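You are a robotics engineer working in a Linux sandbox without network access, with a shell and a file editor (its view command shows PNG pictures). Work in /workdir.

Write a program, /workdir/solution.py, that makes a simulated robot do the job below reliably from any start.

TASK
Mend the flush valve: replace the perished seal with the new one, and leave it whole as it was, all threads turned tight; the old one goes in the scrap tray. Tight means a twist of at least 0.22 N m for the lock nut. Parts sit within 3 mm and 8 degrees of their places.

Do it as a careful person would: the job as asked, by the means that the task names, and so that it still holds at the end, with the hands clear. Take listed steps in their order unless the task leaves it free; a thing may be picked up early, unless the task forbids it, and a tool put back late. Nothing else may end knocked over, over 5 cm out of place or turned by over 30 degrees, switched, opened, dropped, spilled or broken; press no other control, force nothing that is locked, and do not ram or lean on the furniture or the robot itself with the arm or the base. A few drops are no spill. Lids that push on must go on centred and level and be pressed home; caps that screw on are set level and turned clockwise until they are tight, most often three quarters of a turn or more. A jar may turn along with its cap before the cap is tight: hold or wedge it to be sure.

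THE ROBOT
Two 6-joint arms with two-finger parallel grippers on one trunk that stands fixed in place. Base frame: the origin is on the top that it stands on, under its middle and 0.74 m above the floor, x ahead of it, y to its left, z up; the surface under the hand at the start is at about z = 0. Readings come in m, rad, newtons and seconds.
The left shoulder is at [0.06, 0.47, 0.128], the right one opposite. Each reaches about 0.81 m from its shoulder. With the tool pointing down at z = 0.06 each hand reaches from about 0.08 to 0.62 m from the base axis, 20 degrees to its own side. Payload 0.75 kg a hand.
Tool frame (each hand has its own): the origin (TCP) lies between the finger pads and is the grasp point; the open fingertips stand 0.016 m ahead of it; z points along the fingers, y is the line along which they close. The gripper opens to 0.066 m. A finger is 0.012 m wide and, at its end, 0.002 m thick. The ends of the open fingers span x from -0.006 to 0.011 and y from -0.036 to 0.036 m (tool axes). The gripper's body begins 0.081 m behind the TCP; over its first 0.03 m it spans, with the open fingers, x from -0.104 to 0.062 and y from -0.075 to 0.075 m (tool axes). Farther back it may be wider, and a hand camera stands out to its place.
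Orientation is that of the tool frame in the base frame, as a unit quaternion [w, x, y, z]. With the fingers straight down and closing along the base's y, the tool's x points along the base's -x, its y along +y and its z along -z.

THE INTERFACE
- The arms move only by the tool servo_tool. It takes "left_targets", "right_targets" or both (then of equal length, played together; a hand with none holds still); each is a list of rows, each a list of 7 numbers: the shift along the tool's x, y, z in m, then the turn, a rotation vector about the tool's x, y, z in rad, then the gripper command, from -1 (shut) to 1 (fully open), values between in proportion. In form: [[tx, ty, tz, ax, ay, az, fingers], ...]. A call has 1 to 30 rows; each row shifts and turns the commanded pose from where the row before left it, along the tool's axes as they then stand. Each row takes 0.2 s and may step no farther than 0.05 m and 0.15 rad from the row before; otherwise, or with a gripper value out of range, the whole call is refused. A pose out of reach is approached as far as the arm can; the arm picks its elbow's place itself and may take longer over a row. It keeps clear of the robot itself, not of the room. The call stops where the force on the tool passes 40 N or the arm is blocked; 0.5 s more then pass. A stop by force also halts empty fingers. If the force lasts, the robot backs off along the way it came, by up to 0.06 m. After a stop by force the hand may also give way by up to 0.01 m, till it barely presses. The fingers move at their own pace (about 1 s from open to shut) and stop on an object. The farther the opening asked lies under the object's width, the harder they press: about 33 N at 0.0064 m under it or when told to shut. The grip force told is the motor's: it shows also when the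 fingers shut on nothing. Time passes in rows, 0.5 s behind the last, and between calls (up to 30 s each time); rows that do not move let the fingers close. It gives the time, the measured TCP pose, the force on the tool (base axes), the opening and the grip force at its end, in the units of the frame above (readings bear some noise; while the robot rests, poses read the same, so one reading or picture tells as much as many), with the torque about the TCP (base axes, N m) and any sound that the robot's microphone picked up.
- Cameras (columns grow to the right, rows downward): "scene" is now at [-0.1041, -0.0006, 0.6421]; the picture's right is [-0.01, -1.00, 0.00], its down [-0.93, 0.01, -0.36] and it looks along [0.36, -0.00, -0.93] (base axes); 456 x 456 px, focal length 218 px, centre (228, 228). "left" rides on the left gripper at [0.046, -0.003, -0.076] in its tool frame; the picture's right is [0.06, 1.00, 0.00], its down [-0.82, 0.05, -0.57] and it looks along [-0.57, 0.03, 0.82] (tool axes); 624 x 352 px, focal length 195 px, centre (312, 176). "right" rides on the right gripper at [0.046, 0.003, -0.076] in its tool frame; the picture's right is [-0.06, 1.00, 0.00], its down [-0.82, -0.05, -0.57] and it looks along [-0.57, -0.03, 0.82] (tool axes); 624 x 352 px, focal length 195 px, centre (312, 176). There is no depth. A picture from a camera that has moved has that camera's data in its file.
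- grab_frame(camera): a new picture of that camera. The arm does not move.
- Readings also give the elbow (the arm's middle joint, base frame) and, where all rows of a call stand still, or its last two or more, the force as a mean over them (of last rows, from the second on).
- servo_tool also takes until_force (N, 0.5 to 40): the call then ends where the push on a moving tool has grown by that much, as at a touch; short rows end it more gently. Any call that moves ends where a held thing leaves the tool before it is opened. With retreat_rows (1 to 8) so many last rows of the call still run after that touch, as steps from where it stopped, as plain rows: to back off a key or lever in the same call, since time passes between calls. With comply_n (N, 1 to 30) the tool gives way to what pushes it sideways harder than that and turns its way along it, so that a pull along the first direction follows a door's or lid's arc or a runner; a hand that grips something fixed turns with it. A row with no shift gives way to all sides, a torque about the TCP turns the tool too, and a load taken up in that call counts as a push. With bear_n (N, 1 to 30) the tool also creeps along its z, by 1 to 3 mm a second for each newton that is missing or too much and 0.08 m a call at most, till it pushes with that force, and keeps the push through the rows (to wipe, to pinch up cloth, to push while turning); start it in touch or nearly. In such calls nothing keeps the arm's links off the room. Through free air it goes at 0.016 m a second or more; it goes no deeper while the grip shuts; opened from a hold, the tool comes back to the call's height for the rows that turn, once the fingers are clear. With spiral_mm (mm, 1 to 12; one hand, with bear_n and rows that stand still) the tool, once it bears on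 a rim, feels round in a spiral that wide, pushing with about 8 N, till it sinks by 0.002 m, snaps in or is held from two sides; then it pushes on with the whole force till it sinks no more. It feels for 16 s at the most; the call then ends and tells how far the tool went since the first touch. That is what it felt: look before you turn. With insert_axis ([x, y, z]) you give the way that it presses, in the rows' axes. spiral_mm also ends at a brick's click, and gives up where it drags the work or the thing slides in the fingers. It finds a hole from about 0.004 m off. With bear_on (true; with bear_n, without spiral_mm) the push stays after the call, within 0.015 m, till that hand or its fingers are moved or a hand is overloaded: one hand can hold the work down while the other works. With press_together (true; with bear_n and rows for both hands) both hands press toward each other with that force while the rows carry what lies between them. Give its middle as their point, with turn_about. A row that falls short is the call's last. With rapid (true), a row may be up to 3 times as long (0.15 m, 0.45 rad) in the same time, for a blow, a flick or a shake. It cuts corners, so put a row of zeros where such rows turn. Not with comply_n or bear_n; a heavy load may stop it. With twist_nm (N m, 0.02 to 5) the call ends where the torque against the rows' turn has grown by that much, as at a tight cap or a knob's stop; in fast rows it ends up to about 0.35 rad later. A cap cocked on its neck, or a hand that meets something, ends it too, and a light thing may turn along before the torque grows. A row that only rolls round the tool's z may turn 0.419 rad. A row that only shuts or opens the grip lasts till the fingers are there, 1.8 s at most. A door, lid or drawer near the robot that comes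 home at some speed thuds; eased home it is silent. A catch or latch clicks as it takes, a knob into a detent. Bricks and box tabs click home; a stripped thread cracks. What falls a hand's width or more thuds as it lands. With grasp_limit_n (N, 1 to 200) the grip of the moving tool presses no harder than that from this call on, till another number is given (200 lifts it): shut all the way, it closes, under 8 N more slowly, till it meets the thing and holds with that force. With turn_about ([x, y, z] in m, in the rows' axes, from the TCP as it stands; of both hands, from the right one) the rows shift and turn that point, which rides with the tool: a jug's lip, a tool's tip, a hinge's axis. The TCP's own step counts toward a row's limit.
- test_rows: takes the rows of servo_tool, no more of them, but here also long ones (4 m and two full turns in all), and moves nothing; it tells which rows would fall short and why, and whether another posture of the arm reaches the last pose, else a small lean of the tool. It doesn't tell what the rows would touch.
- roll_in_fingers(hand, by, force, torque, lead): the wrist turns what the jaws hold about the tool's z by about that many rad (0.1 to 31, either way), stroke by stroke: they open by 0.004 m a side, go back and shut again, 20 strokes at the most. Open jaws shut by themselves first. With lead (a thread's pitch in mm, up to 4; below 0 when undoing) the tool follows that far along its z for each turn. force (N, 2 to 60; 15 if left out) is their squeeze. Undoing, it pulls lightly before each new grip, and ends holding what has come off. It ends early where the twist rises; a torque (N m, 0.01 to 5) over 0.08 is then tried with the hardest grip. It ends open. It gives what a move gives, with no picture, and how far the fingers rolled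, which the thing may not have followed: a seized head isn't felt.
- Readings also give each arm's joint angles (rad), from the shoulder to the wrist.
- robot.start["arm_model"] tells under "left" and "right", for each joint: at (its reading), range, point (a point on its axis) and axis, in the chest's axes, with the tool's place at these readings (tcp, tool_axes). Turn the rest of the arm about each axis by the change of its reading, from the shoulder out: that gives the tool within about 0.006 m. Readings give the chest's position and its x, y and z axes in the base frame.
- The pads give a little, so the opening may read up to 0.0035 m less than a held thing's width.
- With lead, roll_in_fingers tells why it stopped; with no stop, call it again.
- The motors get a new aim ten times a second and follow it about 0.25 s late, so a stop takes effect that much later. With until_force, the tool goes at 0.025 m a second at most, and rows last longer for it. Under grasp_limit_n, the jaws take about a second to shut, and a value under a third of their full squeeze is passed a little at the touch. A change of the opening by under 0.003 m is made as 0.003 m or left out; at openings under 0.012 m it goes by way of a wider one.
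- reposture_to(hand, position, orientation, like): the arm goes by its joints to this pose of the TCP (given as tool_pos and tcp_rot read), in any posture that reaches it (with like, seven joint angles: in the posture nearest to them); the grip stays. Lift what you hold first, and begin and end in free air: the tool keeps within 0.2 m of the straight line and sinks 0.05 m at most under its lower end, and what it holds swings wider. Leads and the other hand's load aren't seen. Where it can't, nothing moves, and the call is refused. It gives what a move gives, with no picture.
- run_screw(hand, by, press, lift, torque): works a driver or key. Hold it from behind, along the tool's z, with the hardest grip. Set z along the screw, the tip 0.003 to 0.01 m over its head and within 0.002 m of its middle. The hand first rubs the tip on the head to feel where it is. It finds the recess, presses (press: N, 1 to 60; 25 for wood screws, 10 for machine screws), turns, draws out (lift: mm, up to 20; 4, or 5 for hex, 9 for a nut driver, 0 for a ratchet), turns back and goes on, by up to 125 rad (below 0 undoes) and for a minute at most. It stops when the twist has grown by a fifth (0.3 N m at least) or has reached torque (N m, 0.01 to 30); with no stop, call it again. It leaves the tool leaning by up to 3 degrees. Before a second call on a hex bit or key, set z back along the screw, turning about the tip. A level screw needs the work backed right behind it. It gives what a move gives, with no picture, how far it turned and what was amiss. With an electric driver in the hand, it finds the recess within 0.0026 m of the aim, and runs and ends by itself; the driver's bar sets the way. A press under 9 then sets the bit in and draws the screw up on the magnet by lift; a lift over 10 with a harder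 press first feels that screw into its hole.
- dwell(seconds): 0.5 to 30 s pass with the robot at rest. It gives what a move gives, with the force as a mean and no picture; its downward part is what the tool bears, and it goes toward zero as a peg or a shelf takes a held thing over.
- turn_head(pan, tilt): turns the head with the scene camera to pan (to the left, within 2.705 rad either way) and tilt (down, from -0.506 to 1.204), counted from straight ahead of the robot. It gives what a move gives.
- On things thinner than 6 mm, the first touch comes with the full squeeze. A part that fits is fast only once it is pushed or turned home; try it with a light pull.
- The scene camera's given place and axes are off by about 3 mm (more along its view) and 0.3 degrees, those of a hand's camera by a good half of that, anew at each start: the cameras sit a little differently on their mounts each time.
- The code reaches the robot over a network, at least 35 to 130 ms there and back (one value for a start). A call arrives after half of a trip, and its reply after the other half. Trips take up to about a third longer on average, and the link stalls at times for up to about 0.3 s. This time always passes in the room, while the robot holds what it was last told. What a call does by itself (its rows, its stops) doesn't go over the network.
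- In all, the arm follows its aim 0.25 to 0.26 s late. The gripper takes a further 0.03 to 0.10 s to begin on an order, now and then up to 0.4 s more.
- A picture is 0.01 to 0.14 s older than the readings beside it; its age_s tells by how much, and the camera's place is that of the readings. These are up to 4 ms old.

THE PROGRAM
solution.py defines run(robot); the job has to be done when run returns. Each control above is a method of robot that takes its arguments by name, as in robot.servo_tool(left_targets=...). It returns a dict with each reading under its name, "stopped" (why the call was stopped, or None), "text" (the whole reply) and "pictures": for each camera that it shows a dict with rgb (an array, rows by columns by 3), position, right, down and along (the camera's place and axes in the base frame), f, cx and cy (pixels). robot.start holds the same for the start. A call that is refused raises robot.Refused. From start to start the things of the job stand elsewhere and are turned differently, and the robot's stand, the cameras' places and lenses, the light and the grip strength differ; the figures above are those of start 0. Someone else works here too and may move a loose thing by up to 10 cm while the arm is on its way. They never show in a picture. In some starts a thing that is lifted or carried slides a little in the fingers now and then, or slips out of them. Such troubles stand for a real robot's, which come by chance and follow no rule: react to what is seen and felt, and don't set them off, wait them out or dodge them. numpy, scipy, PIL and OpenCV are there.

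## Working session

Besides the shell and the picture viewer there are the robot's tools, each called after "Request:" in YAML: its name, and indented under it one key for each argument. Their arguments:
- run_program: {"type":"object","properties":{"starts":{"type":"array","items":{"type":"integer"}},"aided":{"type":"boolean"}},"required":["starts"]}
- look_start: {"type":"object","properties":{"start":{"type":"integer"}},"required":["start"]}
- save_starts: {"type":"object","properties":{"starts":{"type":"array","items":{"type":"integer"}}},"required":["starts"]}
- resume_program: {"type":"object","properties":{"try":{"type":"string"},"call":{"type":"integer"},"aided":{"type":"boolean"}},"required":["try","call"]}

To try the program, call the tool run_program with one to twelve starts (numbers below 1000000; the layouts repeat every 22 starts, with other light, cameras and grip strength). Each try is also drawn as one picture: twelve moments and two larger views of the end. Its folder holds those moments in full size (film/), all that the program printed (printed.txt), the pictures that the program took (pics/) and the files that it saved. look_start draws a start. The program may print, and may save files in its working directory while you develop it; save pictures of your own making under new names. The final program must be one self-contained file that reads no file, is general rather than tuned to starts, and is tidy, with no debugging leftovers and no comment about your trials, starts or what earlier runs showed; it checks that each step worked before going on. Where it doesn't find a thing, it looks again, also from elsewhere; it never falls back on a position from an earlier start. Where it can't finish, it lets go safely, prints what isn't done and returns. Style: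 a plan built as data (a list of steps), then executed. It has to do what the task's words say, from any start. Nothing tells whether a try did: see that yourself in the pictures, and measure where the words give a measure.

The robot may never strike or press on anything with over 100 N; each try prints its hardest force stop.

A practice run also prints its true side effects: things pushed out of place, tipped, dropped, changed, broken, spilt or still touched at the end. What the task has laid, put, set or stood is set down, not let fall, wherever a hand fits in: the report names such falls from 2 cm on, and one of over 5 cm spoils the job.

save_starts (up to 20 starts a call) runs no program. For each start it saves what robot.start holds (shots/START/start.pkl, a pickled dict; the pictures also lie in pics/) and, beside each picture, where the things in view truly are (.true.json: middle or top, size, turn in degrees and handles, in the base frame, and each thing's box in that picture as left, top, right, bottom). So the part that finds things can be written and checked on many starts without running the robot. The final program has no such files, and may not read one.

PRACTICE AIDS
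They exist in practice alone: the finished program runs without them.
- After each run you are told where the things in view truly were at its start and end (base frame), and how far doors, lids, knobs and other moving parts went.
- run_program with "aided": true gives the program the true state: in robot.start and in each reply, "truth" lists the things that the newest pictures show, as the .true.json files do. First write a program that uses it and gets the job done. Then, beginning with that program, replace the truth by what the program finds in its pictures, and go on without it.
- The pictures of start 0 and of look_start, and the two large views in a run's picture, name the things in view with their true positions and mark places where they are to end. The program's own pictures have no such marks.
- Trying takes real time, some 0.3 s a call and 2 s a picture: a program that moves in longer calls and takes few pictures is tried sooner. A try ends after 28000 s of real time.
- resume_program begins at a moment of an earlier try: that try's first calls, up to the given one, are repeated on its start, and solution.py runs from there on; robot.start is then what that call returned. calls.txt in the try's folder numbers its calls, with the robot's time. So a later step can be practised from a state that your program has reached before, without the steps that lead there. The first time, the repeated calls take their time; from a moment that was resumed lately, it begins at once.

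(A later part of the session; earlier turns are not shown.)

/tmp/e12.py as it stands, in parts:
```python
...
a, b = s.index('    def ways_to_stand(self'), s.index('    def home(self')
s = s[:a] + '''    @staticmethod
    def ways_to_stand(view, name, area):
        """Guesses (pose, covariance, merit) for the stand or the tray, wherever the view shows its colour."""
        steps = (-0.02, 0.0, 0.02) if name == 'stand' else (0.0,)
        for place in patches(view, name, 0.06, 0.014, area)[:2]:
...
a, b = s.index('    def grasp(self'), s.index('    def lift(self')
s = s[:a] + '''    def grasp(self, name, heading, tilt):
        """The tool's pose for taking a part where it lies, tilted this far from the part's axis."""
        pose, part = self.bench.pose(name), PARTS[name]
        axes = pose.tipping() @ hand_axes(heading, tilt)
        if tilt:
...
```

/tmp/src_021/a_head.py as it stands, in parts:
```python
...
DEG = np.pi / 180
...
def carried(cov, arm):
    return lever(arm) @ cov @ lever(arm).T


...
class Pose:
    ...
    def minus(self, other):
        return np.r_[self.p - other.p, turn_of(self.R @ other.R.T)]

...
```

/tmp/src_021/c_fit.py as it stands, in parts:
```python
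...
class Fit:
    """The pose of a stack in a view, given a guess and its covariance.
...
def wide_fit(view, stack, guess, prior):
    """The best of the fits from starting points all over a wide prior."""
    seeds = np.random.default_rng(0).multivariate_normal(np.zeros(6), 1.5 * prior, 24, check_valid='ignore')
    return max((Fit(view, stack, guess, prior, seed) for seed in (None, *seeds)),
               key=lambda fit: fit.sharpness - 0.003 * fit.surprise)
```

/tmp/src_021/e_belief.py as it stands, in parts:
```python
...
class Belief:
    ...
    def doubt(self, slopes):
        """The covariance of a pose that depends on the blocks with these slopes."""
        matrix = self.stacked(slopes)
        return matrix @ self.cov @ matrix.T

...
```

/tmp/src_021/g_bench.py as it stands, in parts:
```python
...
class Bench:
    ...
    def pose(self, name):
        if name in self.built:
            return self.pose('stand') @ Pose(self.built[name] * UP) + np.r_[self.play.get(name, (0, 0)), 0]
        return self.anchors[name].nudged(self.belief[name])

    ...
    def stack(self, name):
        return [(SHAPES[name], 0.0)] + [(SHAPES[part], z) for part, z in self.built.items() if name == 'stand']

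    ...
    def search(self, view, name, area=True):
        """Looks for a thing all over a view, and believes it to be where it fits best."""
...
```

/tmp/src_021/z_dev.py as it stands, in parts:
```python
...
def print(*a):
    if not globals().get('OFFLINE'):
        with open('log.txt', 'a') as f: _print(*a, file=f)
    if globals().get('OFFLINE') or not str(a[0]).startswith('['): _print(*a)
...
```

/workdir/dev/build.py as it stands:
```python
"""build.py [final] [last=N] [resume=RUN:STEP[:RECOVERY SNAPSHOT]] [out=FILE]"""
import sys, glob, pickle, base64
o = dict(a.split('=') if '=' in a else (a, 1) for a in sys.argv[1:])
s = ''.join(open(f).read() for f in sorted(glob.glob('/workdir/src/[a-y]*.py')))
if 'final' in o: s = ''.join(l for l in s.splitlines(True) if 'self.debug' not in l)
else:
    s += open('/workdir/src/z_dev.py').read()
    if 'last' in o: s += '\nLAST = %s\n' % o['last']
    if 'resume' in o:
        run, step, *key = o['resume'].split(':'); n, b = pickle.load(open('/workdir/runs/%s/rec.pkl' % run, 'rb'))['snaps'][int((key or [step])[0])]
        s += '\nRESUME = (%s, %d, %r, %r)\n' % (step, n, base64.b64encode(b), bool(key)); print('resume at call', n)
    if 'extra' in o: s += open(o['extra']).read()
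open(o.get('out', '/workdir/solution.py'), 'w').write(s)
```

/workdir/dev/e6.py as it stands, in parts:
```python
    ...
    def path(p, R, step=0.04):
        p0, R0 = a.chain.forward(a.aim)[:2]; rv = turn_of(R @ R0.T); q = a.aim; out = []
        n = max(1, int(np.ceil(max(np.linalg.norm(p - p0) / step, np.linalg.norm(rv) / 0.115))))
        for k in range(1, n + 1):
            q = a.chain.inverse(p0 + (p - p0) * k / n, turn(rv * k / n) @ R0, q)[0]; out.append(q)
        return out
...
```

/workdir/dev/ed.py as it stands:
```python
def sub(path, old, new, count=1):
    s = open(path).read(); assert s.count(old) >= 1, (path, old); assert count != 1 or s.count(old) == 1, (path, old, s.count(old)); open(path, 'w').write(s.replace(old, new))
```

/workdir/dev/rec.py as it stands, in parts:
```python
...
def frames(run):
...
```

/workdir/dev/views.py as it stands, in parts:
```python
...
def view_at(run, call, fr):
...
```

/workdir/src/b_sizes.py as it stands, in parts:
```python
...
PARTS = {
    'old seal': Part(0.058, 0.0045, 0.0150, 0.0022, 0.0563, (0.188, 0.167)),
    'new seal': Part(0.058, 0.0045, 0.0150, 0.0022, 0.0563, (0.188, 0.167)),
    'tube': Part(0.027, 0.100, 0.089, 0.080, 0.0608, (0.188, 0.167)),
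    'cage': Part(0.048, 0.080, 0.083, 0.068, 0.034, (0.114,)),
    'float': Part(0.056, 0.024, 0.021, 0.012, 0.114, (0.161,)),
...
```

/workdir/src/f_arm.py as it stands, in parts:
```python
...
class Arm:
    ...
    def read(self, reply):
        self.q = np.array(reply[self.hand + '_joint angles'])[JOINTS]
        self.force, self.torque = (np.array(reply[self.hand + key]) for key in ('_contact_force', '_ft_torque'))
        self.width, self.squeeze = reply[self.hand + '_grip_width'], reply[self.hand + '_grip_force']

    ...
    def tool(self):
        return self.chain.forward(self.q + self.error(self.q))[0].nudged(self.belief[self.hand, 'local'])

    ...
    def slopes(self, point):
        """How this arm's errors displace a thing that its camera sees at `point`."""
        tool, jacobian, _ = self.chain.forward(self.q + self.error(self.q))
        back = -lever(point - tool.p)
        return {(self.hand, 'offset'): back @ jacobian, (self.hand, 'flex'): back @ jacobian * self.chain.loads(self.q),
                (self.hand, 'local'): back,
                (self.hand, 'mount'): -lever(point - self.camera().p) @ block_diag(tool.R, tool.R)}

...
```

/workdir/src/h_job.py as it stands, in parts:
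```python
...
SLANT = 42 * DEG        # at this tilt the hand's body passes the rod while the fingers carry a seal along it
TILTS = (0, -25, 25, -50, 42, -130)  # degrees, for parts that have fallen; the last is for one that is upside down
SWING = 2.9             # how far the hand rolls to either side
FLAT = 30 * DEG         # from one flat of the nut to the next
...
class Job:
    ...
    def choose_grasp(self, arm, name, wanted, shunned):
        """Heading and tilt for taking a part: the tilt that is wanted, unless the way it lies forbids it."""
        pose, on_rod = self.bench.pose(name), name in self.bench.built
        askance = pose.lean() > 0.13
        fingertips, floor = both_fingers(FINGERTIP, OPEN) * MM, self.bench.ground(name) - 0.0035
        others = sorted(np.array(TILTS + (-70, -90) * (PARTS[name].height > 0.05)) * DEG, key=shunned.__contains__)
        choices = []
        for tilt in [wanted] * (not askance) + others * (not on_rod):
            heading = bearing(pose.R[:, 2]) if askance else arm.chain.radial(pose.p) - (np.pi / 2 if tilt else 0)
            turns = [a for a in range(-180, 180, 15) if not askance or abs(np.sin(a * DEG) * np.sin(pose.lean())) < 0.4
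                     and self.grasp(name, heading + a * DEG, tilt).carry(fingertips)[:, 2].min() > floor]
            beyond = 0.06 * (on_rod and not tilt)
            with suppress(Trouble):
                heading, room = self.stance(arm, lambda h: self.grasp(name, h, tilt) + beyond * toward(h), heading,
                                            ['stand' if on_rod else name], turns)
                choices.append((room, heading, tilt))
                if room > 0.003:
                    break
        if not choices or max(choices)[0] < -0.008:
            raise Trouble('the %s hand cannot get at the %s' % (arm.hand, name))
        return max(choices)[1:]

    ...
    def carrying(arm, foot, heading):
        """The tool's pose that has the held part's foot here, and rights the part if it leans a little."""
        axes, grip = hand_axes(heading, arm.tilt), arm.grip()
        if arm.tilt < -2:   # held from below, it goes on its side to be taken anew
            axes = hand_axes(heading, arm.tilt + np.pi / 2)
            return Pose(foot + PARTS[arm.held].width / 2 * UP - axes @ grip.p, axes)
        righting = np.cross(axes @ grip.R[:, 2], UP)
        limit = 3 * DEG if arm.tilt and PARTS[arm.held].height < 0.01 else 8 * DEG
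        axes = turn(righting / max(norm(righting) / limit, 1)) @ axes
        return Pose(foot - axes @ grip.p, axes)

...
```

```bash
cd /workdir; export OMP_NUM_THREADS=1 OPENBLAS_NUM_THREADS=1; cat > /tmp/e2.py <<'E'
import sys; sys.path.insert(0,'/tmp')
from ed import sub
J='/workdir/src/h_job.py'
sub(J,"TILTS = (0, -25, 25, -50, 42, -130)  # degrees, for parts that have fallen; the last is for one that is upside down\n",
"SQUAT_TILTS = np.array([0, -25, 25, -50, 42, -130]) * DEG           # for taking a part that has fallen,\nTALL_TILTS = np.array([0, -25, 25, -50, 42, -70, -90, -110]) * DEG  # the last one from below\n")
sub(J,"others = sorted(np.array(TILTS + (-70, -90) * (PARTS[name].height > 0.05)) * DEG, key=shunned.__contains__)",
"others = sorted(TALL_TILTS if PARTS[name].height > 0.05 else SQUAT_TILTS, key=shunned.__contains__)")
sub(J,"if arm.tilt < -2:   # held","if arm.tilt < -100 * DEG:   # held")
E
python3 /tmp/e2.py; time python3 dev/mock.py 3 2>&1 | tail -5 | cut -c1-200; python3 dev/build.py resume=021_start12:10 last=11
```

```text
[424 503s]   gauge nut True ov0.87 sh0.70 su0 n87 z 173.0 -> 173.0 T(85 -150 173 y82 t0)
[425 507s]   move [ 299.9 -423.1  320. ] miss [ 1.   0.9 -0.2] F [ 0.  0. -3.] 
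The valve has its new seal and its nut is tight; the old seal is in the scrap tray.
[425 507s] END real 47
RESULT 3 hard 15 t 507 mast 38@3 table 20@8 things 12@11 cage yaw 1 old seal [-1.   0.5  3. ]
resume at call 271
real	0m47.440s
user	0m47.007s
sys	0m0.410s
```

Request:
resume_program:
  try: "021_start12"
  call: 271
  aided: true

```text
start 12: the program ran to its end; ended at 392 s after 31 calls; force stops 0; side effects: none; picture: runs/022_start12/film.png
truly, at the start (base frame, m): new seal middle [0.205, 0.111, 0.026], turned 126.0 degrees; valve cage middle [0.135, -0.1, 0.074], turned 90.0 degrees; half-flush float middle [0.135, -0.1, 0.126], turned 90.0 degrees; valve head middle [0.135, -0.1, 0.163], turned 90.0 degrees; lock nut middle [0.135, -0.1, 0.18], turned 90.0 degrees; scrap tray top [0.188, 0.266, 0.003], turned 100.0 degrees; seal peg middle [0.205, 0.111, 0.018], turned 126.0 degrees; flush valve stand middle [0.135, -0.1, 0.094], turned 90.0 degrees; scrap tray middle [0.188, 0.266, 0.014], turned 100.0 degrees; spare peg middle [0.02, 0.32, 0.018], turned 90.0 degrees
truly, at the end (base frame, m): new seal middle [0.135, -0.1, 0.058], turned 144.0 degrees; lift tube middle [0.136, -0.1, 0.111], turned -33.0 degrees; valve cage middle [0.283, -0.34, 0.04], turned 42.0 degrees; half-flush float middle [0.194, -0.293, 0.012], turned 66.0 degrees; valve head middle [0.424, -0.232, 0.01], turned 51.0 degrees; lock nut middle [0.264, -0.255, 0.007], turned 91.0 degrees; perished seal middle [0.186, 0.267, 0.005], turned 147.0 degrees; scrap tray top [0.188, 0.268, 0.003], turned 100.0 degrees; flush valve stand middle [0.135, -0.1, 0.094], turned 90.0 degrees; seal peg middle [0.205, 0.111, 0.018], turned 126.0 degrees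; flush valve leaflet middle [-0.204, -0.091, 0.133], turned 80.0 degrees; scrap tray middle [0.188, 0.268, 0.014], turned 100.0 degrees; spare peg middle [0.02, 0.32, 0.018], turned 90.0 degrees
The valve has its new seal and its nut is tight; the old seal is in the scrap tray.
```

```bash
cd /workdir; sed -n '14,60p' runs/022_start12/log.txt | cut -c1-190
```

```text
[284 -1s]   sight stand True ov0.88 sh0.49 su1 n351 moved [ 0.2 -0.3 -0.6] [132.8 -98.2   0.3] y-0 t0.2 T(135 -100 0 y90 t0)
[285 374s]   move [133.3 -99.  300.2] miss [-0.4 -1.7 -0.1] F [-1.3 -8.1 -7. ] foot 210.2
[286 375s]   move [133.3 -98.5 283.2] miss [0.9 1.8 0. ] F [1.6 8.3 4.1] foot 193.3
[287 -1s]   load tube ov0.89 sh0.52 su1 n130 grip [ 0.5 -0.2 89.6] [-0.   0.2] [134.4 -96.3 193.7] y-120 t0.3 T(135 -97 192 y-33 t1)
[288 376s]   move [133.5 -99.1 281.8] miss [ 0.5  1.8 -0.1] F [0.4 7.9 3.7] foot 192.2
[289 377s]   move [133.5 -99.1 281.8] miss [ 0.8  1.  -0.2] F [1.  9.1 4.4] foot 192.1
[291 378s]   settle 4 calls [1.1 2.4 1.4] -> [ 0.3  0.1 -0.2] lean [-4.3 -0.  -1.3]
[292 380s]   move* [133.5 -98.7 270.3] miss [1.2 0.3 1.4] F [2.2 8.2 4.1] foot 182.2
[293 381s]   move [133.  -99.1 261.8] miss [-0.8  2.   0.8] F [2.5 9.5 4.4] foot 173.0
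[294 -1s]   load tube ov0.93 sh0.56 su1 n130 grip [ 0.5 -0.3 89.8] [-0.1  0.2] [132.2 -96.9 172.8] y-121 t0.2 T(133 -98 172 y-33 t1)
[295 382s]   move [133.4 -99.  261. ] miss [-0.4  0.2  0.2] F [1.1 8.6 3.7] foot 171.5
[295 382s]   settle 1 calls [-0.9  1.8  1.6] -> [-0.2  0.7  0.2] lean [ 5.2 -2.1 -4.4]
[296 383s]   move* [133.2 -99.4 249.5] miss [-0.1 -0.9 -1.2] F [0.9 7.9 3. ] foot 158.6
[297 386s]   move* [133.  -98.9 213.6] miss [ 0.2 -1.1  0.2] F [0.  1.6 2.2] foot 124.1
[298 388s]   move* [132.8 -99.2 179.1] miss [ 0.5 -0.1 -0.5] F [1.1 1.3 2.9] foot 88.9
[299 390s]   move* [132.8 -99.  148.8] miss [1.  0.4 2.2] F [1.2 2.8 9.5] foot 61.3
[301 392s]   move [133.3 -98.9 171. ] miss [-0.  -0.2 -0.9] F [ 0.  -0.4 -4.2] 
[302 -1s]   sight stand True ov0.90 sh0.43 su2 n538 moved [-0.2  0.2  0.6] [132.7 -98.1   0.4] y-0 t0.2 T(135 -100 0 y90 t0)
[302 -1s]   gauge tube True ov0.88 sh0.46 su0 n145 z 61.3 -> 60.8 T(136 -100 61 y-33 t0)
The valve has its new seal and its nut is tight; the old seal is in the scrap tray.
[302 -1s] END real 115
```

```bash
cd /workdir; python3 dev/build.py; cp -r src /tmp/src_023; tail -3 solution.py | cut -c1-100; grep -c "dropped for practice" solution.py
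```

```text
        PLAN[:] = FULL; Job = _Job; say('END real %.0f' % (time.time() - T0)); dump()
if globals().get('JOINTLOG'):
    hook(Arm, 'follow', lambda s, r, b, goals, touching=False, **k: say('     follow travel', (goals
0
```

Request:
run_program:
  starts: [318,319,320,321,322,323,324,325,326,327,328,329]

```text
start 318: the program ran to its end; ended at 637 s after 482 calls; force stops 0; side effects: none; picture: runs/023_start318/film.png
truly, at the start (base frame, m): new seal middle [0.259, 0.019, 0.026], turned 77.0 degrees; valve cage middle [0.135, -0.15, 0.074], turned 90.0 degrees; half-flush float middle [0.135, -0.15, 0.126], turned 90.0 degrees; valve head middle [0.135, -0.15, 0.163], turned 90.0 degrees; lock nut middle [0.135, -0.15, 0.18], turned 90.0 degrees; scrap tray top [0.049, 0.148, 0.003], turned 87.0 degrees; filter mat middle [0.33, -0.57, 0.008], turned 93.0 degrees; flush valve stand middle [0.135, -0.15, 0.094], turned 90.0 degrees
truly, at the end (base frame, m): new seal middle [0.135, -0.149, 0.058], turned 85.0 degrees; valve cage middle [0.136, -0.15, 0.074], turned 90.0 degrees; half-flush float middle [0.137, -0.15, 0.126], turned 91.0 degrees; valve head middle [0.136, -0.15, 0.163], turned 92.0 degrees; lock nut middle [0.135, -0.15, 0.18], turned -100.0 degrees; perished seal middle [0.052, 0.153, 0.005], turned 128.0 degrees; scrap tray top [0.049, 0.151, 0.003], turned 87.0 degrees; filter mat middle [0.33, -0.57, 0.008], turned 93.0 degrees; flush valve stand middle [0.135, -0.15, 0.094], turned 90.0 degrees; spare peg middle [0.02, 0.27, 0.018], turned 90.0 degrees
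The valve has its new seal and its nut is tight; the old seal is in the scrap tray.

start 319: the program ran to its end; ended at 640 s after 445 calls; force stops 0; side effects: none; picture: runs/023_start319/film.png
truly, at the start (base frame, m): new seal middle [0.107, 0.032, 0.026], turned 116.0 degrees; valve cage middle [0.035, -0.15, 0.074], turned 90.0 degrees; half-flush float middle [0.035, -0.15, 0.126], turned 90.0 degrees; valve head middle [0.035, -0.15, 0.163], turned 90.0 degrees; lock nut middle [0.035, -0.15, 0.18], turned 90.0 degrees; scrap tray top [0.122, 0.198, 0.003], turned 100.0 degrees; filter mat middle [0.23, -0.57, 0.008], turned 93.0 degrees
truly, at the end (base frame, m): new seal middle [0.036, -0.149, 0.058], turned 125.0 degrees; valve cage middle [0.035, -0.15, 0.074], turned 90.0 degrees; half-flush float middle [0.036, -0.151, 0.126], turned 92.0 degrees; valve head middle [0.035, -0.15, 0.163], turned 91.0 degrees; lock nut middle [0.035, -0.15, 0.18], turned -74.0 degrees; perished seal middle [0.122, 0.202, 0.005], turned 127.0 degrees; scrap tray top [0.122, 0.201, 0.003], turned 101.0 degrees; filter mat middle [0.23, -0.57, 0.008], turned 93.0 degrees; scrap tray middle [0.122, 0.201, 0.014], turned 101.0 degrees
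The valve has its new seal and its nut is tight; the old seal is in the scrap tray.

start 320: the program ran to its end; ended at 619 s after 479 calls; force stops 0; side effects: none; picture: runs/023_start320/film.png
truly, at the start (base frame, m): new seal middle [0.205, 0.111, 0.026], turned 126.0 degrees; valve cage middle [0.135, -0.1, 0.074], turned 90.0 degrees; half-flush float middle [0.135, -0.1, 0.126], turned 90.0 degrees; valve head middle [0.135, -0.1, 0.163], turned 90.0 degrees; lock nut middle [0.135, -0.1, 0.18], turned 90.0 degrees; scrap tray top [0.188, 0.266, 0.003], turned 100.0 degrees; seal peg middle [0.205, 0.111, 0.018], turned 126.0 degrees; flush valve stand middle [0.135, -0.1, 0.094], turned 90.0 degrees; scrap tray middle [0.188, 0.266, 0.014], turned 100.0 degrees; spare peg middle [0.02, 0.32, 0.018], turned 90.0 degrees
truly, at the end (base frame, m): new seal middle [0.135, -0.099, 0.058], turned 144.0 degrees; valve cage middle [0.135, -0.099, 0.074], turned -34.0 degrees; half-flush float middle [0.136, -0.1, 0.126], turned 89.0 degrees; valve head middle [0.135, -0.1, 0.163], turned 88.0 degrees; lock nut middle [0.135, -0.1, 0.18], turned -44.0 degrees; perished seal middle [0.187, 0.26, 0.005], turned 144.0 degrees; scrap tray top [0.189, 0.26, 0.003], turned 100.0 degrees; filter mat middle [0.33, -0.52, 0.008], turned 93.0 degrees; scrap tray middle [0.189, 0.26, 0.014], turned 100.0 degrees; spare peg middle [0.02, 0.32, 0.018], turned 90.0 degrees; seal peg middle [0.205, 0.112, 0.018], turned 126.0 degrees
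The valve has its new seal and its nut is tight; the old seal is in the scrap tray.

start 321: the program ran to its end; ended at 622 s after 464 calls; force stops 0; side effects: none; picture: runs/023_start321/film.png
truly, at the start (base frame, m): new seal middle [0.174, -0.017, 0.026], turned 86.0 degrees; valve cage middle [0.135, -0.15, 0.074], turned 90.0 degrees; half-flush float middle [0.135, -0.15, 0.126], turned 90.0 degrees; valve head middle [0.135, -0.15, 0.163], turned 90.0 degrees; lock nut middle [0.135, -0.15, 0.18], turned 90.0 degrees; scrap tray top [0.122, 0.173, 0.003], turned 85.0 degrees; flush valve stand middle [0.135, -0.15, 0.094], turned 90.0 degrees; filter mat middle [0.33, -0.57, 0.008], turned 93.0 degrees; seal peg middle [0.174, -0.017, 0.018], turned 86.0 degrees
truly, at the end (base frame, m): new seal middle [0.135, -0.149, 0.058], turned 40.0 degrees; valve cage middle [0.136, -0.15, 0.074], turned 85.0 degrees; half-flush float middle [0.136, -0.149, 0.126], turned 86.0 degrees; valve head middle [0.135, -0.149, 0.163], turned 87.0 degrees; lock nut middle [0.135, -0.15, 0.18], turned -57.0 degrees; perished seal middle [0.121, 0.176, 0.005], turned 130.0 degrees; scrap tray top [0.122, 0.175, 0.003], turned 85.0 degrees; filter mat middle [0.33, -0.57, 0.008], turned 93.0 degrees; flush valve stand middle [0.135, -0.15, 0.094], turned 90.0 degrees; scrap tray middle [0.122, 0.175, 0.014], turned 85.0 degrees; spare peg middle [0.02, 0.27, 0.018], turned 90.0 degrees
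The valve has its new seal and its nut is tight; the old seal is in the scrap tray.

start 322: the program ran to its end; ended at 650 s after 453 calls; force stops 0; side effects: none; picture: runs/023_start322/film.png
truly, at the start (base frame, m): new seal middle [0.14, 0.015, 0.026], turned 98.0 degrees; valve cage middle [0.035, -0.15, 0.074], turned 90.0 degrees; half-flush float middle [0.035, -0.15, 0.126], turned 90.0 degrees; valve head middle [0.035, -0.15, 0.163], turned 90.0 degrees; lock nut middle [0.035, -0.15, 0.18], turned 90.0 degrees; scrap tray top [0.144, 0.216, 0.003], turned 93.0 degrees; filter mat middle [0.23, -0.57, 0.008], turned 93.0 degrees
truly, at the end (base frame, m): valve cage middle [0.036, -0.15, 0.074], turned 89.0 degrees; half-flush float middle [0.036, -0.15, 0.126], turned 91.0 degrees; valve head middle [0.035, -0.15, 0.163], turned 90.0 degrees; lock nut middle [0.035, -0.15, 0.18], turned -64.0 degrees; perished seal middle [0.145, 0.22, 0.005], turned 122.0 degrees; scrap tray top [0.144, 0.22, 0.003], turned 93.0 degrees; filter mat middle [0.23, -0.57, 0.008], turned 93.0 degrees; scrap tray middle [0.144, 0.22, 0.014], turned 93.0 degrees
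While trying to unscrew the nut and take it off: the stand is not where it was.
The valve has its new seal and its nut is tight; the old seal is in the scrap tray.

start 323: the program ran to its end; ended at 642 s after 468 calls; force stops 0; side effects: none; picture: runs/023_start323/film.png
truly, at the start (base frame, m): new seal middle [0.177, -0.074, 0.026], turned 78.0 degrees; valve cage middle [0.035, -0.15, 0.074], turned 90.0 degrees; half-flush float middle [0.035, -0.15, 0.126], turned 90.0 degrees; valve head middle [0.035, -0.15, 0.163], turned 90.0 degrees; lock nut middle [0.035, -0.15, 0.18], turned 90.0 degrees; scrap tray top [0.156, 0.214, 0.003], turned 88.0 degrees; filter mat middle [0.23, -0.57, 0.008], turned 93.0 degrees; scrap tray middle [0.156, 0.214, 0.014], turned 88.0 degrees
truly, at the end (base frame, m): valve cage middle [0.036, -0.15, 0.074], turned 93.0 degrees; half-flush float middle [0.035, -0.15, 0.126], turned 93.0 degrees; valve head middle [0.035, -0.15, 0.163], turned 94.0 degrees; lock nut middle [0.035, -0.15, 0.18], turned -55.0 degrees; perished seal middle [0.155, 0.212, 0.005], turned 123.0 degrees; scrap tray top [0.156, 0.214, 0.003], turned 89.0 degrees; filter mat middle [0.23, -0.57, 0.008], turned 93.0 degrees; scrap tray middle [0.156, 0.214, 0.014], turned 89.0 degrees
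The valve has its new seal and its nut is tight; the old seal is in the scrap tray.

start 324: the program ran to its end; ended at 624 s after 446 calls; force stops 0; side effects: none; picture: runs/023_start324/film.png
truly, at the start (base frame, m): new seal middle [0.171, -0.062, 0.026], turned 89.0 degrees; valve cage middle [0.035, -0.15, 0.074], turned 90.0 degrees; half-flush float middle [0.035, -0.15, 0.126], turned 90.0 degrees; valve head middle [0.035, -0.15, 0.163], turned 90.0 degrees; lock nut middle [0.035, -0.15, 0.18], turned 90.0 degrees; scrap tray top [0.095, 0.199, 0.003], turned 94.0 degrees; filter mat middle [0.23, -0.57, 0.008], turned 93.0 degrees
truly, at the end (base frame, m): valve cage middle [0.036, -0.15, 0.074], turned 87.0 degrees; half-flush float middle [0.035, -0.151, 0.126], turned 87.0 degrees; valve head middle [0.035, -0.15, 0.163], turned 86.0 degrees; lock nut middle [0.035, -0.15, 0.18], turned -38.0 degrees; perished seal middle [0.096, 0.204, 0.005], turned 122.0 degrees; scrap tray top [0.094, 0.204, 0.003], turned 95.0 degrees; filter mat middle [0.23, -0.57, 0.008], turned 93.0 degrees; scrap tray middle [0.094, 0.204, 0.014], turned 95.0 degrees
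The valve has its new seal and its nut is tight; the old seal is in the scrap tray.

start 325: the program ran to its end; ended at 623 s after 458 calls; force stops 0; side effects: none; picture: runs/023_start325/film.png
truly, at the start (base frame, m): new seal middle [0.156, 0.051, 0.026], turned 112.0 degrees; valve cage middle [0.135, -0.15, 0.074], turned 90.0 degrees; half-flush float middle [0.135, -0.15, 0.126], turned 90.0 degrees; valve head middle [0.135, -0.15, 0.163], turned 90.0 degrees; lock nut middle [0.135, -0.15, 0.18], turned 90.0 degrees; scrap tray top [0.187, 0.199, 0.003], turned 80.0 degrees; filter mat middle [0.33, -0.57, 0.008], turned 93.0 degrees; flush valve stand middle [0.135, -0.15, 0.094], turned 90.0 degrees; scrap tray middle [0.187, 0.199, 0.014], turned 80.0 degrees
truly, at the end (base frame, m): new seal middle [0.135, -0.149, 0.058], turned 121.0 degrees; valve cage middle [0.136, -0.15, 0.074], turned 88.0 degrees; half-flush float middle [0.136, -0.149, 0.126], turned 88.0 degrees; valve head middle [0.135, -0.15, 0.163], turned 88.0 degrees; lock nut middle [0.135, -0.15, 0.18], turned -53.0 degrees; perished seal middle [0.187, 0.204, 0.005], turned 130.0 degrees; scrap tray top [0.188, 0.202, 0.003], turned 79.0 degrees; filter mat middle [0.33, -0.57, 0.008], turned 93.0 degrees; scrap tray middle [0.188, 0.202, 0.014], turned 79.0 degrees; flush valve stand middle [0.135, -0.15, 0.094], turned 90.0 degrees; spare peg middle [0.02, 0.27, 0.018], turned 90.0 degrees
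The valve has its new seal and its nut is tight; the old seal is in the scrap tray.

start 326: the program ran to its end; ended at 618 s after 447 calls; force stops 0; side effects: none; picture: runs/023_start326/film.png
truly, at the start (base frame, m): new seal middle [0.189, -0.081, 0.026], turned 91.0 degrees; valve cage middle [0.035, -0.15, 0.074], turned 90.0 degrees; half-flush float middle [0.035, -0.15, 0.126], turned 90.0 degrees; valve head middle [0.035, -0.15, 0.163], turned 90.0 degrees; lock nut middle [0.035, -0.15, 0.18], turned 90.0 degrees; scrap tray top [0.091, 0.19, 0.003], turned 78.0 degrees; seal peg middle [0.189, -0.081, 0.018], turned 91.0 degrees; filter mat middle [0.23, -0.57, 0.008], turned 93.0 degrees; flush valve stand middle [0.035, -0.15, 0.094], turned 90.0 degrees
truly, at the end (base frame, m): valve cage middle [0.035, -0.15, 0.074], turned 75.0 degrees; half-flush float middle [0.036, -0.149, 0.126], turned 94.0 degrees; valve head middle [0.035, -0.15, 0.163], turned 92.0 degrees; lock nut middle [0.035, -0.15, 0.18], turned -61.0 degrees; perished seal middle [0.092, 0.194, 0.005], turned 115.0 degrees; scrap tray top [0.091, 0.195, 0.003], turned 78.0 degrees; filter mat middle [0.23, -0.57, 0.008], turned 93.0 degrees; scrap tray middle [0.091, 0.195, 0.014], turned 78.0 degrees
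The valve has its new seal and its nut is tight; the old seal is in the scrap tray.

start 327: the program ran to its end; ended at 623 s after 460 calls; force stops 0; side effects: none; picture: runs/023_start327/film.png
truly, at the start (base frame, m): new seal middle [0.111, -0.011, 0.026], turned 128.0 degrees; valve cage middle [0.135, -0.15, 0.074], turned 90.0 degrees; half-flush float middle [0.135, -0.15, 0.126], turned 90.0 degrees; valve head middle [0.135, -0.15, 0.163], turned 90.0 degrees; lock nut middle [0.135, -0.15, 0.18], turned 90.0 degrees; scrap tray top [0.251, 0.178, 0.003], turned 93.0 degrees; flush valve stand middle [0.135, -0.15, 0.094], turned 90.0 degrees; filter mat middle [0.33, -0.57, 0.008], turned 93.0 degrees; scrap tray middle [0.251, 0.178, 0.014], turned 93.0 degrees
truly, at the end (base frame, m): valve cage middle [0.136, -0.15, 0.074], turned 94.0 degrees; half-flush float middle [0.135, -0.15, 0.126], turned 93.0 degrees; valve head middle [0.135, -0.15, 0.163], turned 95.0 degrees; lock nut middle [0.135, -0.15, 0.18], turned -43.0 degrees; perished seal middle [0.251, 0.179, 0.005], turned 139.0 degrees; scrap tray top [0.252, 0.177, 0.003], turned 92.0 degrees; filter mat middle [0.33, -0.57, 0.008], turned 93.0 degrees; scrap tray middle [0.252, 0.177, 0.014], turned 92.0 degrees; flush valve stand middle [0.135, -0.15, 0.094], turned 90.0 degrees; spare peg middle [0.02, 0.27, 0.018], turned 90.0 degrees
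While trying to take off the cage: the cage slipped out of the fingers.
The valve has its new seal and its nut is tight; the old seal is in the scrap tray.

start 328: the program ran to its end; ended at 597 s after 453 calls; force stops 0; side effects: none; picture: runs/023_start328/film.png
truly, at the start (base frame, m): new seal middle [0.11, 0.129, 0.026], turned 122.0 degrees; valve cage middle [0.135, -0.1, 0.074], turned 90.0 degrees; half-flush float middle [0.135, -0.1, 0.126], turned 90.0 degrees; valve head middle [0.135, -0.1, 0.163], turned 90.0 degrees; lock nut middle [0.135, -0.1, 0.18], turned 90.0 degrees; scrap tray top [0.207, 0.271, 0.003], turned 92.0 degrees; flush valve stand middle [0.135, -0.1, 0.094], turned 90.0 degrees; seal peg middle [0.11, 0.129, 0.018], turned 122.0 degrees; scrap tray middle [0.207, 0.271, 0.014], turned 92.0 degrees; spare peg middle [0.02, 0.32, 0.018], turned 90.0 degrees
truly, at the end (base frame, m): valve cage middle [0.135, -0.099, 0.074], turned -29.0 degrees; half-flush float middle [0.135, -0.099, 0.126], turned 91.0 degrees; valve head middle [0.135, -0.099, 0.163], turned 92.0 degrees; lock nut middle [0.135, -0.1, 0.18], turned -65.0 degrees; perished seal middle [0.207, 0.271, 0.005], turned 139.0 degrees; scrap tray top [0.207, 0.271, 0.003], turned 92.0 degrees; filter mat middle [0.33, -0.52, 0.008], turned 93.0 degrees; scrap tray middle [0.207, 0.271, 0.014], turned 92.0 degrees; spare peg middle [0.02, 0.32, 0.018], turned 90.0 degrees
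The valve has its new seal and its nut is tight; the old seal is in the scrap tray.

start 329: the program ran to its end; ended at 616 s after 454 calls; force stops 0; side effects: none; picture: runs/023_start329/film.png
truly, at the start (base frame, m): new seal middle [0.239, -0.019, 0.026], turned 108.0 degrees; valve cage middle [0.135, -0.15, 0.074], turned 90.0 degrees; half-flush float middle [0.135, -0.15, 0.126], turned 90.0 degrees; valve head middle [0.135, -0.15, 0.163], turned 90.0 degrees; lock nut middle [0.135, -0.15, 0.18], turned 90.0 degrees; scrap tray top [0.213, 0.214, 0.003], turned 80.0 degrees; flush valve stand middle [0.135, -0.15, 0.094], turned 90.0 degrees; seal peg middle [0.239, -0.019, 0.018], turned 108.0 degrees; filter mat middle [0.33, -0.57, 0.008], turned 93.0 degrees; scrap tray middle [0.213, 0.214, 0.014], turned 80.0 degrees
truly, at the end (base frame, m): valve cage middle [0.136, -0.15, 0.074], turned 88.0 degrees; half-flush float middle [0.136, -0.149, 0.126], turned 91.0 degrees; valve head middle [0.135, -0.15, 0.163], turned 90.0 degrees; lock nut middle [0.135, -0.15, 0.18], turned -48.0 degrees; perished seal middle [0.214, 0.219, 0.005], turned 123.0 degrees; scrap tray top [0.214, 0.218, 0.003], turned 80.0 degrees; filter mat middle [0.33, -0.57, 0.008], turned 93.0 degrees; scrap tray middle [0.214, 0.218, 0.014], turned 80.0 degrees; flush valve stand middle [0.135, -0.15, 0.094], turned 90.0 degrees; spare peg middle [0.02, 0.27, 0.018], turned 90.0 degrees
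The valve has its new seal and its nut is tight; the old seal is in the scrap tray.
```

```bash
cd /workdir; cat > dev/summ.py <<'E'
# summ.py RUNPREFIX: near misses of each try
import sys,glob,re
for d in sorted(glob.glob('/workdir/runs/%s*'%sys.argv[1])):
    L=open(d+'/log.txt').read().split('\n'); step=0; out=[]; hits={}; low=[]; tw=[]; fz={}; nstroke={}; gz={}
    for l in L:
        m=re.search(r'STEP (\d+)',l)
        if m: step=int(m[1])
        if l.startswith('While') or 'Traceback' in l: out.append('%d:%s'%(step,l.split(': ',1)[-1]))
        if 'SOUND' in l: out.append('%d:%s'%(step,l.split('SOUND')[1].strip()))
        if 'STOPPED' in l and 'torque grew' not in l: out.append('%d:STOP %s'%(step,l.split('):')[1][:40]))
        m=re.search(r'move\*? \[.*miss \[(.*)\] F \[(.*)\] (foot (.*))?',l)
        if m:
            miss=[float(x) for x in m[1].split()]; F=[float(x) for x in m[2].split()]
            if abs(F[2])>abs(fz.get(step,0)): fz[step]=F[2]
            if 'move*' in l and m[4] and step>=9 and miss[2]>4 and float(m[4])>100: hits[step]=hits.get(step,0)+1
        m=re.search(r'(sight|load|gauge) ([a-z ]+?) (True |False )?ov([\d.]+) sh[\d.]+ su(\d+)',l)
        if m and (m[3]=='False ' or float(m[4])<.72 and m[1]!='sight'): low.append('%d:%s %s %s'%(step,m[1],m[2],m[4]))
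        m=re.search(r'roll 0.020 .* T \[(.*)\] w',l)
        if m: tw.append(float(m[1].split()[2]))
        if 'take nut' in l: nstroke[step]=nstroke.get(step,0)+1
    print(d.split('_')[-1],'takes',list(nstroke.values()),'pecks',hits,'Fz',{k:v for k,v in fz.items() if abs(v)>16},'twist',sorted(tw)[-2:] if tw else None,len(tw),low,out)
E
python3 dev/summ.py 023; grep -n -B12 -A12 "While" runs/023_start322/log.txt | cut -c1-190
```

```text
start318 takes [11, 9] pecks {9: 1} Fz {} twist [49.0, 50.0] 4 [] []
start319 takes [8, 9] pecks {9: 1} Fz {} twist [47.0, 64.0] 2 [] []
start320 takes [9, 9] pecks {10: 3, 11: 1, 13: 1} Fz {13: 17.6} twist [52.0, 54.0] 5 [] []
start321 takes [9, 9] pecks {14: 3} Fz {} twist [53.0, 54.0] 4 [] []
start322 takes [8, 9] pecks {} Fz {} twist [62.0, 62.0] 3 ['3:sight stand 0.67', '3:sight stand 0.37'] ['3:the stand is not where it was.']
start323 takes [8, 9] pecks {13: 1, 14: 8} Fz {14: 16.3} twist [70.0, 71.0] 3 [] []
start324 takes [9, 9] pecks {12: 1} Fz {} twist [50.0, 57.0] 3 [] []
start325 takes [9, 9] pecks {14: 1} Fz {} twist [51.0, 54.0] 4 [] []
start326 takes [8, 9] pecks {9: 1, 12: 1, 14: 1} Fz {} twist [49.0, 56.0] 4 ['11:sight cage 0.03'] []
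start327 takes [9, 9] pecks {} Fz {} twist [66.0, 70.0] 4 [] ['6:STOP  the held thing left the tool; the comma', '6:the cage slipped out of the fingers.']
start328 takes [9, 9] pecks {14: 1} Fz {3: 17.7, 5: 16.4} twist [52.0, 54.0] 3 [] []
start329 takes [9, 10] pecks {14: 1} Fz {} twist [66.0, 68.0] 3 ['14:sight nut 0.00'] []
8-[6 -1s]   search tray True [139.1 221.2   0. ] y-87 t0.0 m1.53 ov1.00 sh1.00 li0.00 n86 
9-[6 -1s] STEP 3 unscrew the nut and take it off real 111 offsets [ 0.  0. 10.  0.  0.  0.]
10-[7 29s]   move [  32.5 -146.3  237.5] miss [ 0.2 -1.5 -7.4] F [ 1.7 -7.  -4.8] 
11-[8 -1s]   sight stand True ov0.71 sh0.54 su8 n576 moved [  4.7 -14.5  -0.1] [  30.2 -155.8    0. ] y1 t0.0 
12-[9 30s]   move [  30.1 -155.9  237.5] miss [1.2 1.2 1.3] F [-0.1  6.8  4.1] 
13-[10 -1s]   sight stand True ov0.69 sh0.52 su7 n557 moved [ 0.1 -0.4 -0.7] [  30.4 -155.1   -0. ] y1 t0.0 
14-[11 32s]   move [  30.3 -155.4  217.5] miss [-0.2  0.3  0.4] F [-0.6  3.1  2.6] 
15-[12 -1s]   sight stand True ov0.69 sh0.53 su4 n543 moved [0.3 0.4 0.1] [  30.7 -155.    -0. ] y1 t0.1 
16-[13 33s]   move [  30.5 -155.3  192.5] miss [ 0.7  0.7 -0.4] F [-0.2  1.8  3. ] 
17-[14 -1s]   sight stand True ov0.67 sh0.51 su14 n529 moved [0.9 0.5 0.6] [  31.5 -154.6   -0. ] y1 t0.1 
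18-[14 -1s]   settle 0 calls [-0.   0.2 -1. ] -> [-0.   0.2 -1. ] lean [-3.4 -0.8  1.6]
19-[16 -1s]   sight stand False ov0.67 sh0.51 su51 n485 moved [0. 0. 0.] [  31.5 -154.6   -0. ] y1 t0.1 
20:While trying to unscrew the nut and take it off: the stand is not where it was.
21-[16 -1s] RECOVER nut snapshot 100
22-[20 47s]   move [  31.1 -154.9  233. ] miss [-0.1 -0.5  2. ] F [-1.4  0.  -3. ] 
23-[21 -1s]   sight stand False ov0.37 sh0.24 su8 n484 moved [0. 0. 0.] [  31.5 -154.6   -0. ] y1 t0.1 
24-[21 -1s]   search stand True [  29.5 -154.8    0. ] y1 t0.0 m1.53 ov0.91 sh0.72 li0.00 n487 
25-[22 58s]   move [  29.5 -154.8  233. ] miss [0.4 0.9 0.3] F [-0.1  0.1  3.6] 
26-[23 -1s]   sight stand True ov0.39 sh0.16 su14 n454 moved [ 3.9  2.2 -0.3] [  32.9 -151.9   -0. ] y1 t0.5 
27-[23 -1s]   search_rod nut 0.17517591860769596 
28-[24 65s]   move [  34.1 -151.   239.6] miss [-0.4  1.4 -2.3] F [-0.4 -5.5 -2.6] 
29-[25 -1s]   sight stand True ov0.99 sh0.80 su30 n532 moved [ 0.3 -0.2 -0.2] [  33.1 -152.4   -0.1] y1 t0.7 
30-[26 66s]   move [  34.6 -151.1  219.6] miss [ 0.8 -1.2  1.7] F [0.  7.8 3.8] 
31-[27 -1s]   sight stand True ov0.97 sh0.79 su6 n520 moved [0.3 0.4 0.3] [  33.4 -152.4   -0.1] y2 t0.7 
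32-[28 67s]   move [  34.9 -151.2  194.6] miss [ 0.5  0.  -0.3] F [0.  0.5 2.6] 
```

```bash
cd /workdir; grep -n -B4 -A16 "While" runs/023_start327/log.txt | cut -c1-190
```

```text
134-[143 204s] EASED right 0.0469 0.3
135-[143 204s]   move [ 132.5 -142.5  135.4] miss [-0.1 -0.4  0. ] F [-0.5 -0.4 -4.8] foot 53.3
136-[144 -1s]   load cage ov0.89 sh0.64 su4 n121 grip [ 1.5  0.1 97.7] [-1.  -0.1] [ 132.3 -143.5   37.7] y-2 t0.5 
137-[145 206s] STOPPED stopped in row 1 (right hand): the held thing left the tool; the commanded pose is now the measured one
138:While trying to take off the cage: the cage slipped out of the fingers.
139-[145 206s] RECOVER cage snapshot 100
140-[148 210s]   move [ 132.2 -143.   232.7] miss [-0.8 -0.8 -1.5] F [-0.3 -0.4 -4.3] 
141-[149 -1s]   sight stand True ov0.77 sh0.49 su6 n603 moved [-0.1 -0.2 -1.2] [ 132.8 -142.3   -0.4] y-2 t0.2 
142-[149 -1s]   search_rod cage 0.034 
143-[150 213s]   move [ 132.5 -142.6  230. ] miss [0.6 0.8 0.6] F [-0.1 -0.4  2.5] 
144-[151 -1s]   sight stand True ov0.92 sh0.62 su9 n600 moved [0.  0.2 0.4] [ 132.8 -142.3   -0.4] y-1 t0.2 
145-[152 215s]   move [ 132.2 -143.   141.6] miss [ 0.9  0.5 -0.7] F [0.6 2.  4. ] 
146-[153 -1s]   sight stand True ov0.90 sh0.62 su5 n504 moved [-0.1  0.5  0.9] [ 132.8 -141.8   -0.4] y-1 t0.2 
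147-[154 216s]   move [ 132.3 -142.7  116.6] miss [0.2 0.3 0.7] F [0.6 1.1 2.3] 
148-[155 -1s]   sight stand True ov0.92 sh0.62 su3 n415 moved [ 0.1 -0.3  0.2] [ 132.8 -141.8   -0.3] y-1 t0.2 
149-[155 -1s]   settle 0 calls [0.1 0.6 0.4] -> [0.1 0.6 0.4] lean [-4.5 -1.6  5.8]
150-[156 218s]   take cage tilt 0 w 0.0455 gf 26.6 F [ 0.4 -0.6  3.9] T [ -5.  -6. -15.]
151-[157 219s]   move [ 132.6 -141.3  135.5] miss [-0.2 -0.8 -0.6] F [-0.4  0.9 -4.9] foot 52.7
152-[158 -1s]   load cage ov0.95 sh0.75 su0 n110 grip [ 0.3  0.1 82.8] [ 0.4 -0.2] [ 132.6 -142.7   52.1] y-1 t0.2 
153-[159 223s]   move [ 132.2 -141.7  292.4] miss [ 0.  -0.2 -0.3] F [-1.2 -7.1 -5.1] foot 209.4
154-[160 -1s]   load cage ov0.96 sh0.74 su0 n149 grip [ 0.4  0.1 83. ] [ 0.3 -0.2] [ 132.5 -142.5  209.2] y-1 t0.3 
```

```bash
cd /workdir; export OMP_NUM_THREADS=1 OPENBLAS_NUM_THREADS=1; cat dev/rec.py | head -40; cat > /tmp/t.py <<'E'
import sys,time; sys.argv=['x']
exec(open('/workdir/dev/views.py').read())
for run in sorted(glob.glob('/workdir/runs/023*'))+sorted(glob.glob('/workdir/runs/021*'))+sorted(glob.glob('/workdir/runs/018*')):
    run=run.split('/')[-1]
    try: F=frames(run)
    except Exception as e: print(run,e); continue
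    c=min(k for k,f in F.items() if f['cam']=='right')
    job,arm,v=view_at(run,c,F[c]); b=job.bench; name='stand'
    guess=b.pose(name); slopes={name:np.eye(6),**arm.slopes(guess.p)}; prior=b.belief.doubt(slopes)+carried(arm.JITTER,guess.p-arm.tool().p)
    f=Fit(v,b.stack(name),guess,prior); t=time.process_time(); w=wide_fit(v,b.stack(name),guess,prior)
    print(run,c,'%.2f %.2f su%.0f'%(f.overall,f.sharpness,f.surprise),'| %.2f %.2f su%.0f'%(w.overall,w.sharpness,w.surprise),(w.pose.minus(f.pose)*1e3).round(1),'%.1fs'%(time.process_time()-t))
E
python3 /tmp/t.py; cat runs/023*/log.txt runs/017*/log.txt | grep "sight" | grep True | sed -E 's/.*sight ([a-z ]+) True ov([0-9.]+).*/\1 \2/' | awk '{v=$NF; $NF=""; b=int(v*10)/10; h[$0" "b]++} END{for(k in h) print k,h[k]}' | sort | paste -sd';'
```

```text
# recorded runs: frames with camera data and truth
import pickle, glob, json, sys, os, time, zlib
for f in sorted(glob.glob('/workdir/src/[a-y]*.py')): exec(open(f).read())
np.set_printoptions(precision=2, suppress=True, linewidth=220)
TN = {'nut': 'lock nut', 'head': 'valve head', 'float': 'half-flush float', 'cage': 'valve cage', 'tube': 'lift tube', 'old seal': 'perished seal', 'new seal': 'new seal', 'stand': 'flush valve stand', 'tray': 'scrap tray'}
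def frames(run):
    d = pickle.load(open('/workdir/runs/%s/rec.pkl' % run, 'rb'))
    files = [f for f in sorted(glob.glob('/workdir/runs/%s/pics/*.png' % run)) if not os.path.basename(f).startswith('000')]
    grabs = [(i + 1, kw['camera'], r) for i, (n, kw, r) in enumerate(d['log']) if n == 'grab_frame']
    out = {}
    for (call, cam, r), f in zip(grabs, files):
        assert cam in f, (call, cam, f)
        out[call] = dict(cam=cam, file=f, pic=r['pictures'][cam], truth={t['name']: t for t in r.get('truth') or [] if 'centre' in t}, reply=r)
    return out
def picture(fr): return dict(fr['pic'], rgb=cv2.imread(fr['file'])[..., ::-1].copy())
023_start318 8 0.98 0.71 su2 | 0.98 0.71 su2 [ 0.  -0.  -0.  -0.1  0.  -0. ] 2.9s
023_start319 8 0.96 0.71 su2 | 0.97 0.71 su2 [-0.  -0.  -0.  -0.1  0.  -0.1] 3.1s
023_start320 10 0.98 0.70 su2 | 0.99 0.70 su2 [ 0.  -0.  -0.  -0.1 -0.  -0.2] 3.0s
023_start321 8 0.97 0.72 su2 | 0.97 0.72 su2 [ 0.  0. -0. -0. -0.  0.] 3.2s
023_start322 8 0.71 0.54 su8 | 0.99 0.82 su6 [ -0.3  -0.4  -0.1 -22.   29.6  -4.5] 3.3s
023_start323 8 0.30 0.18 su7 | 0.96 0.66 su7 [-11.5   0.3  -1.8  24.1  40.2 -33.9] 3.1s
023_start324 8 0.55 0.34 su15 | 0.95 0.66 su4 [ -0.   -0.2   0.1 -34.1 -10.3  -4.9] 3.0s
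023_start325 8 0.96 0.69 su6 | 0.96 0.69 su6 [ 0. -0.  0.  0. -0.  0.] 3.1s
023_start326 8 0.97 0.69 su1 | 0.98 0.70 su1 [ 0.  -0.2  0.1 -0.9 -0.2 -1. ] 3.0s
023_start327 9 0.97 0.70 su11 | 0.97 0.70 su11 [-0.   0.   0.   0.   0.1  0. ] 2.7s
023_start328 10 0.97 0.73 su5 | 0.97 0.73 su5 [0. 0. 0. 0. 0. 0.] 2.9s
023_start329 9 0.94 0.66 su8 | 0.94 0.66 su8 [0. 0. 0. 0. 0. 0.] 2.9s
021_start12 10 0.94 0.53 su2 | 0.95 0.53 su2 [ 0.  0. -0. -0.  0. -0.] 2.9s
021_start14 8 0.95 0.59 su4 | 0.95 0.59 su4 [-0.   0.   0.   0.   0.   0.2] 2.7s
021_start16 8 0.94 0.57 su6 | 0.94 0.58 su6 [-0.   0.  -0.   0.1  0.1  0.3] 2.5s
021_start2 8 0.95 0.71 su5 | 0.96 0.71 su5 [-0.   0.1  0.3  0.6 -0.4  1.1] 2.8s
021_start20 10 0.98 0.79 su5 | 0.98 0.79 su5 [0. 0. 0. 0. 0. 0.] 2.7s
021_start7 8 0.96 0.72 su1 | 0.96 0.72 su1 [0. 0. 0. 0. 0. 0.] 2.8s
018_start1 8 0.95 0.63 su5 | 0.96 0.64 su5 [ 0.  -0.  -0.  -0.  -0.1 -0.2] 2.8s
018_start10 8 0.95 0.65 su2 | 0.96 0.65 su2 [-0.  -0.   0.  -0.   0.   0.1] 2.8s
018_start12 10 0.95 0.54 su2 | 0.95 0.54 su2 [0. 0. 0. 0. 0. 0.] 2.9s
018_start19 8 0.97 0.71 su12 | 0.97 0.71 su12 [0. 0. 0. 0. 0. 0.] 2.9s
018_start20 10 0.99 0.79 su5 | 0.99 0.79 su5 [0. 0. 0. 0. 0. 0.] 3.1s
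018_start4 8 0.94 0.60 su1 | 0.95 0.60 su1 [-0.  -0.   0.2 -0.1 -0.2  0.2] 3.1s
cage  0.8 36;cage  0.9 60;float  0.9 38;float  1 58;head  0.9 84;head  1 12;new seal  0.7 11;new seal  0.8 40;new seal  0.9 25;new seal  1 1;nut  0.9 29;nut  1 71;old seal  0.9 9;old seal  1 101;stand  0.2 2;stand  0.3 1;stand  0.6 3;stand  0.7 5;stand  0.8 57;stand  0.9 1260;stand  1 72;tray  0.8 1;tray  0.9 1;tray  1 25;tube  0.7 2;tube  0.8 21;tube  0.9 73
```

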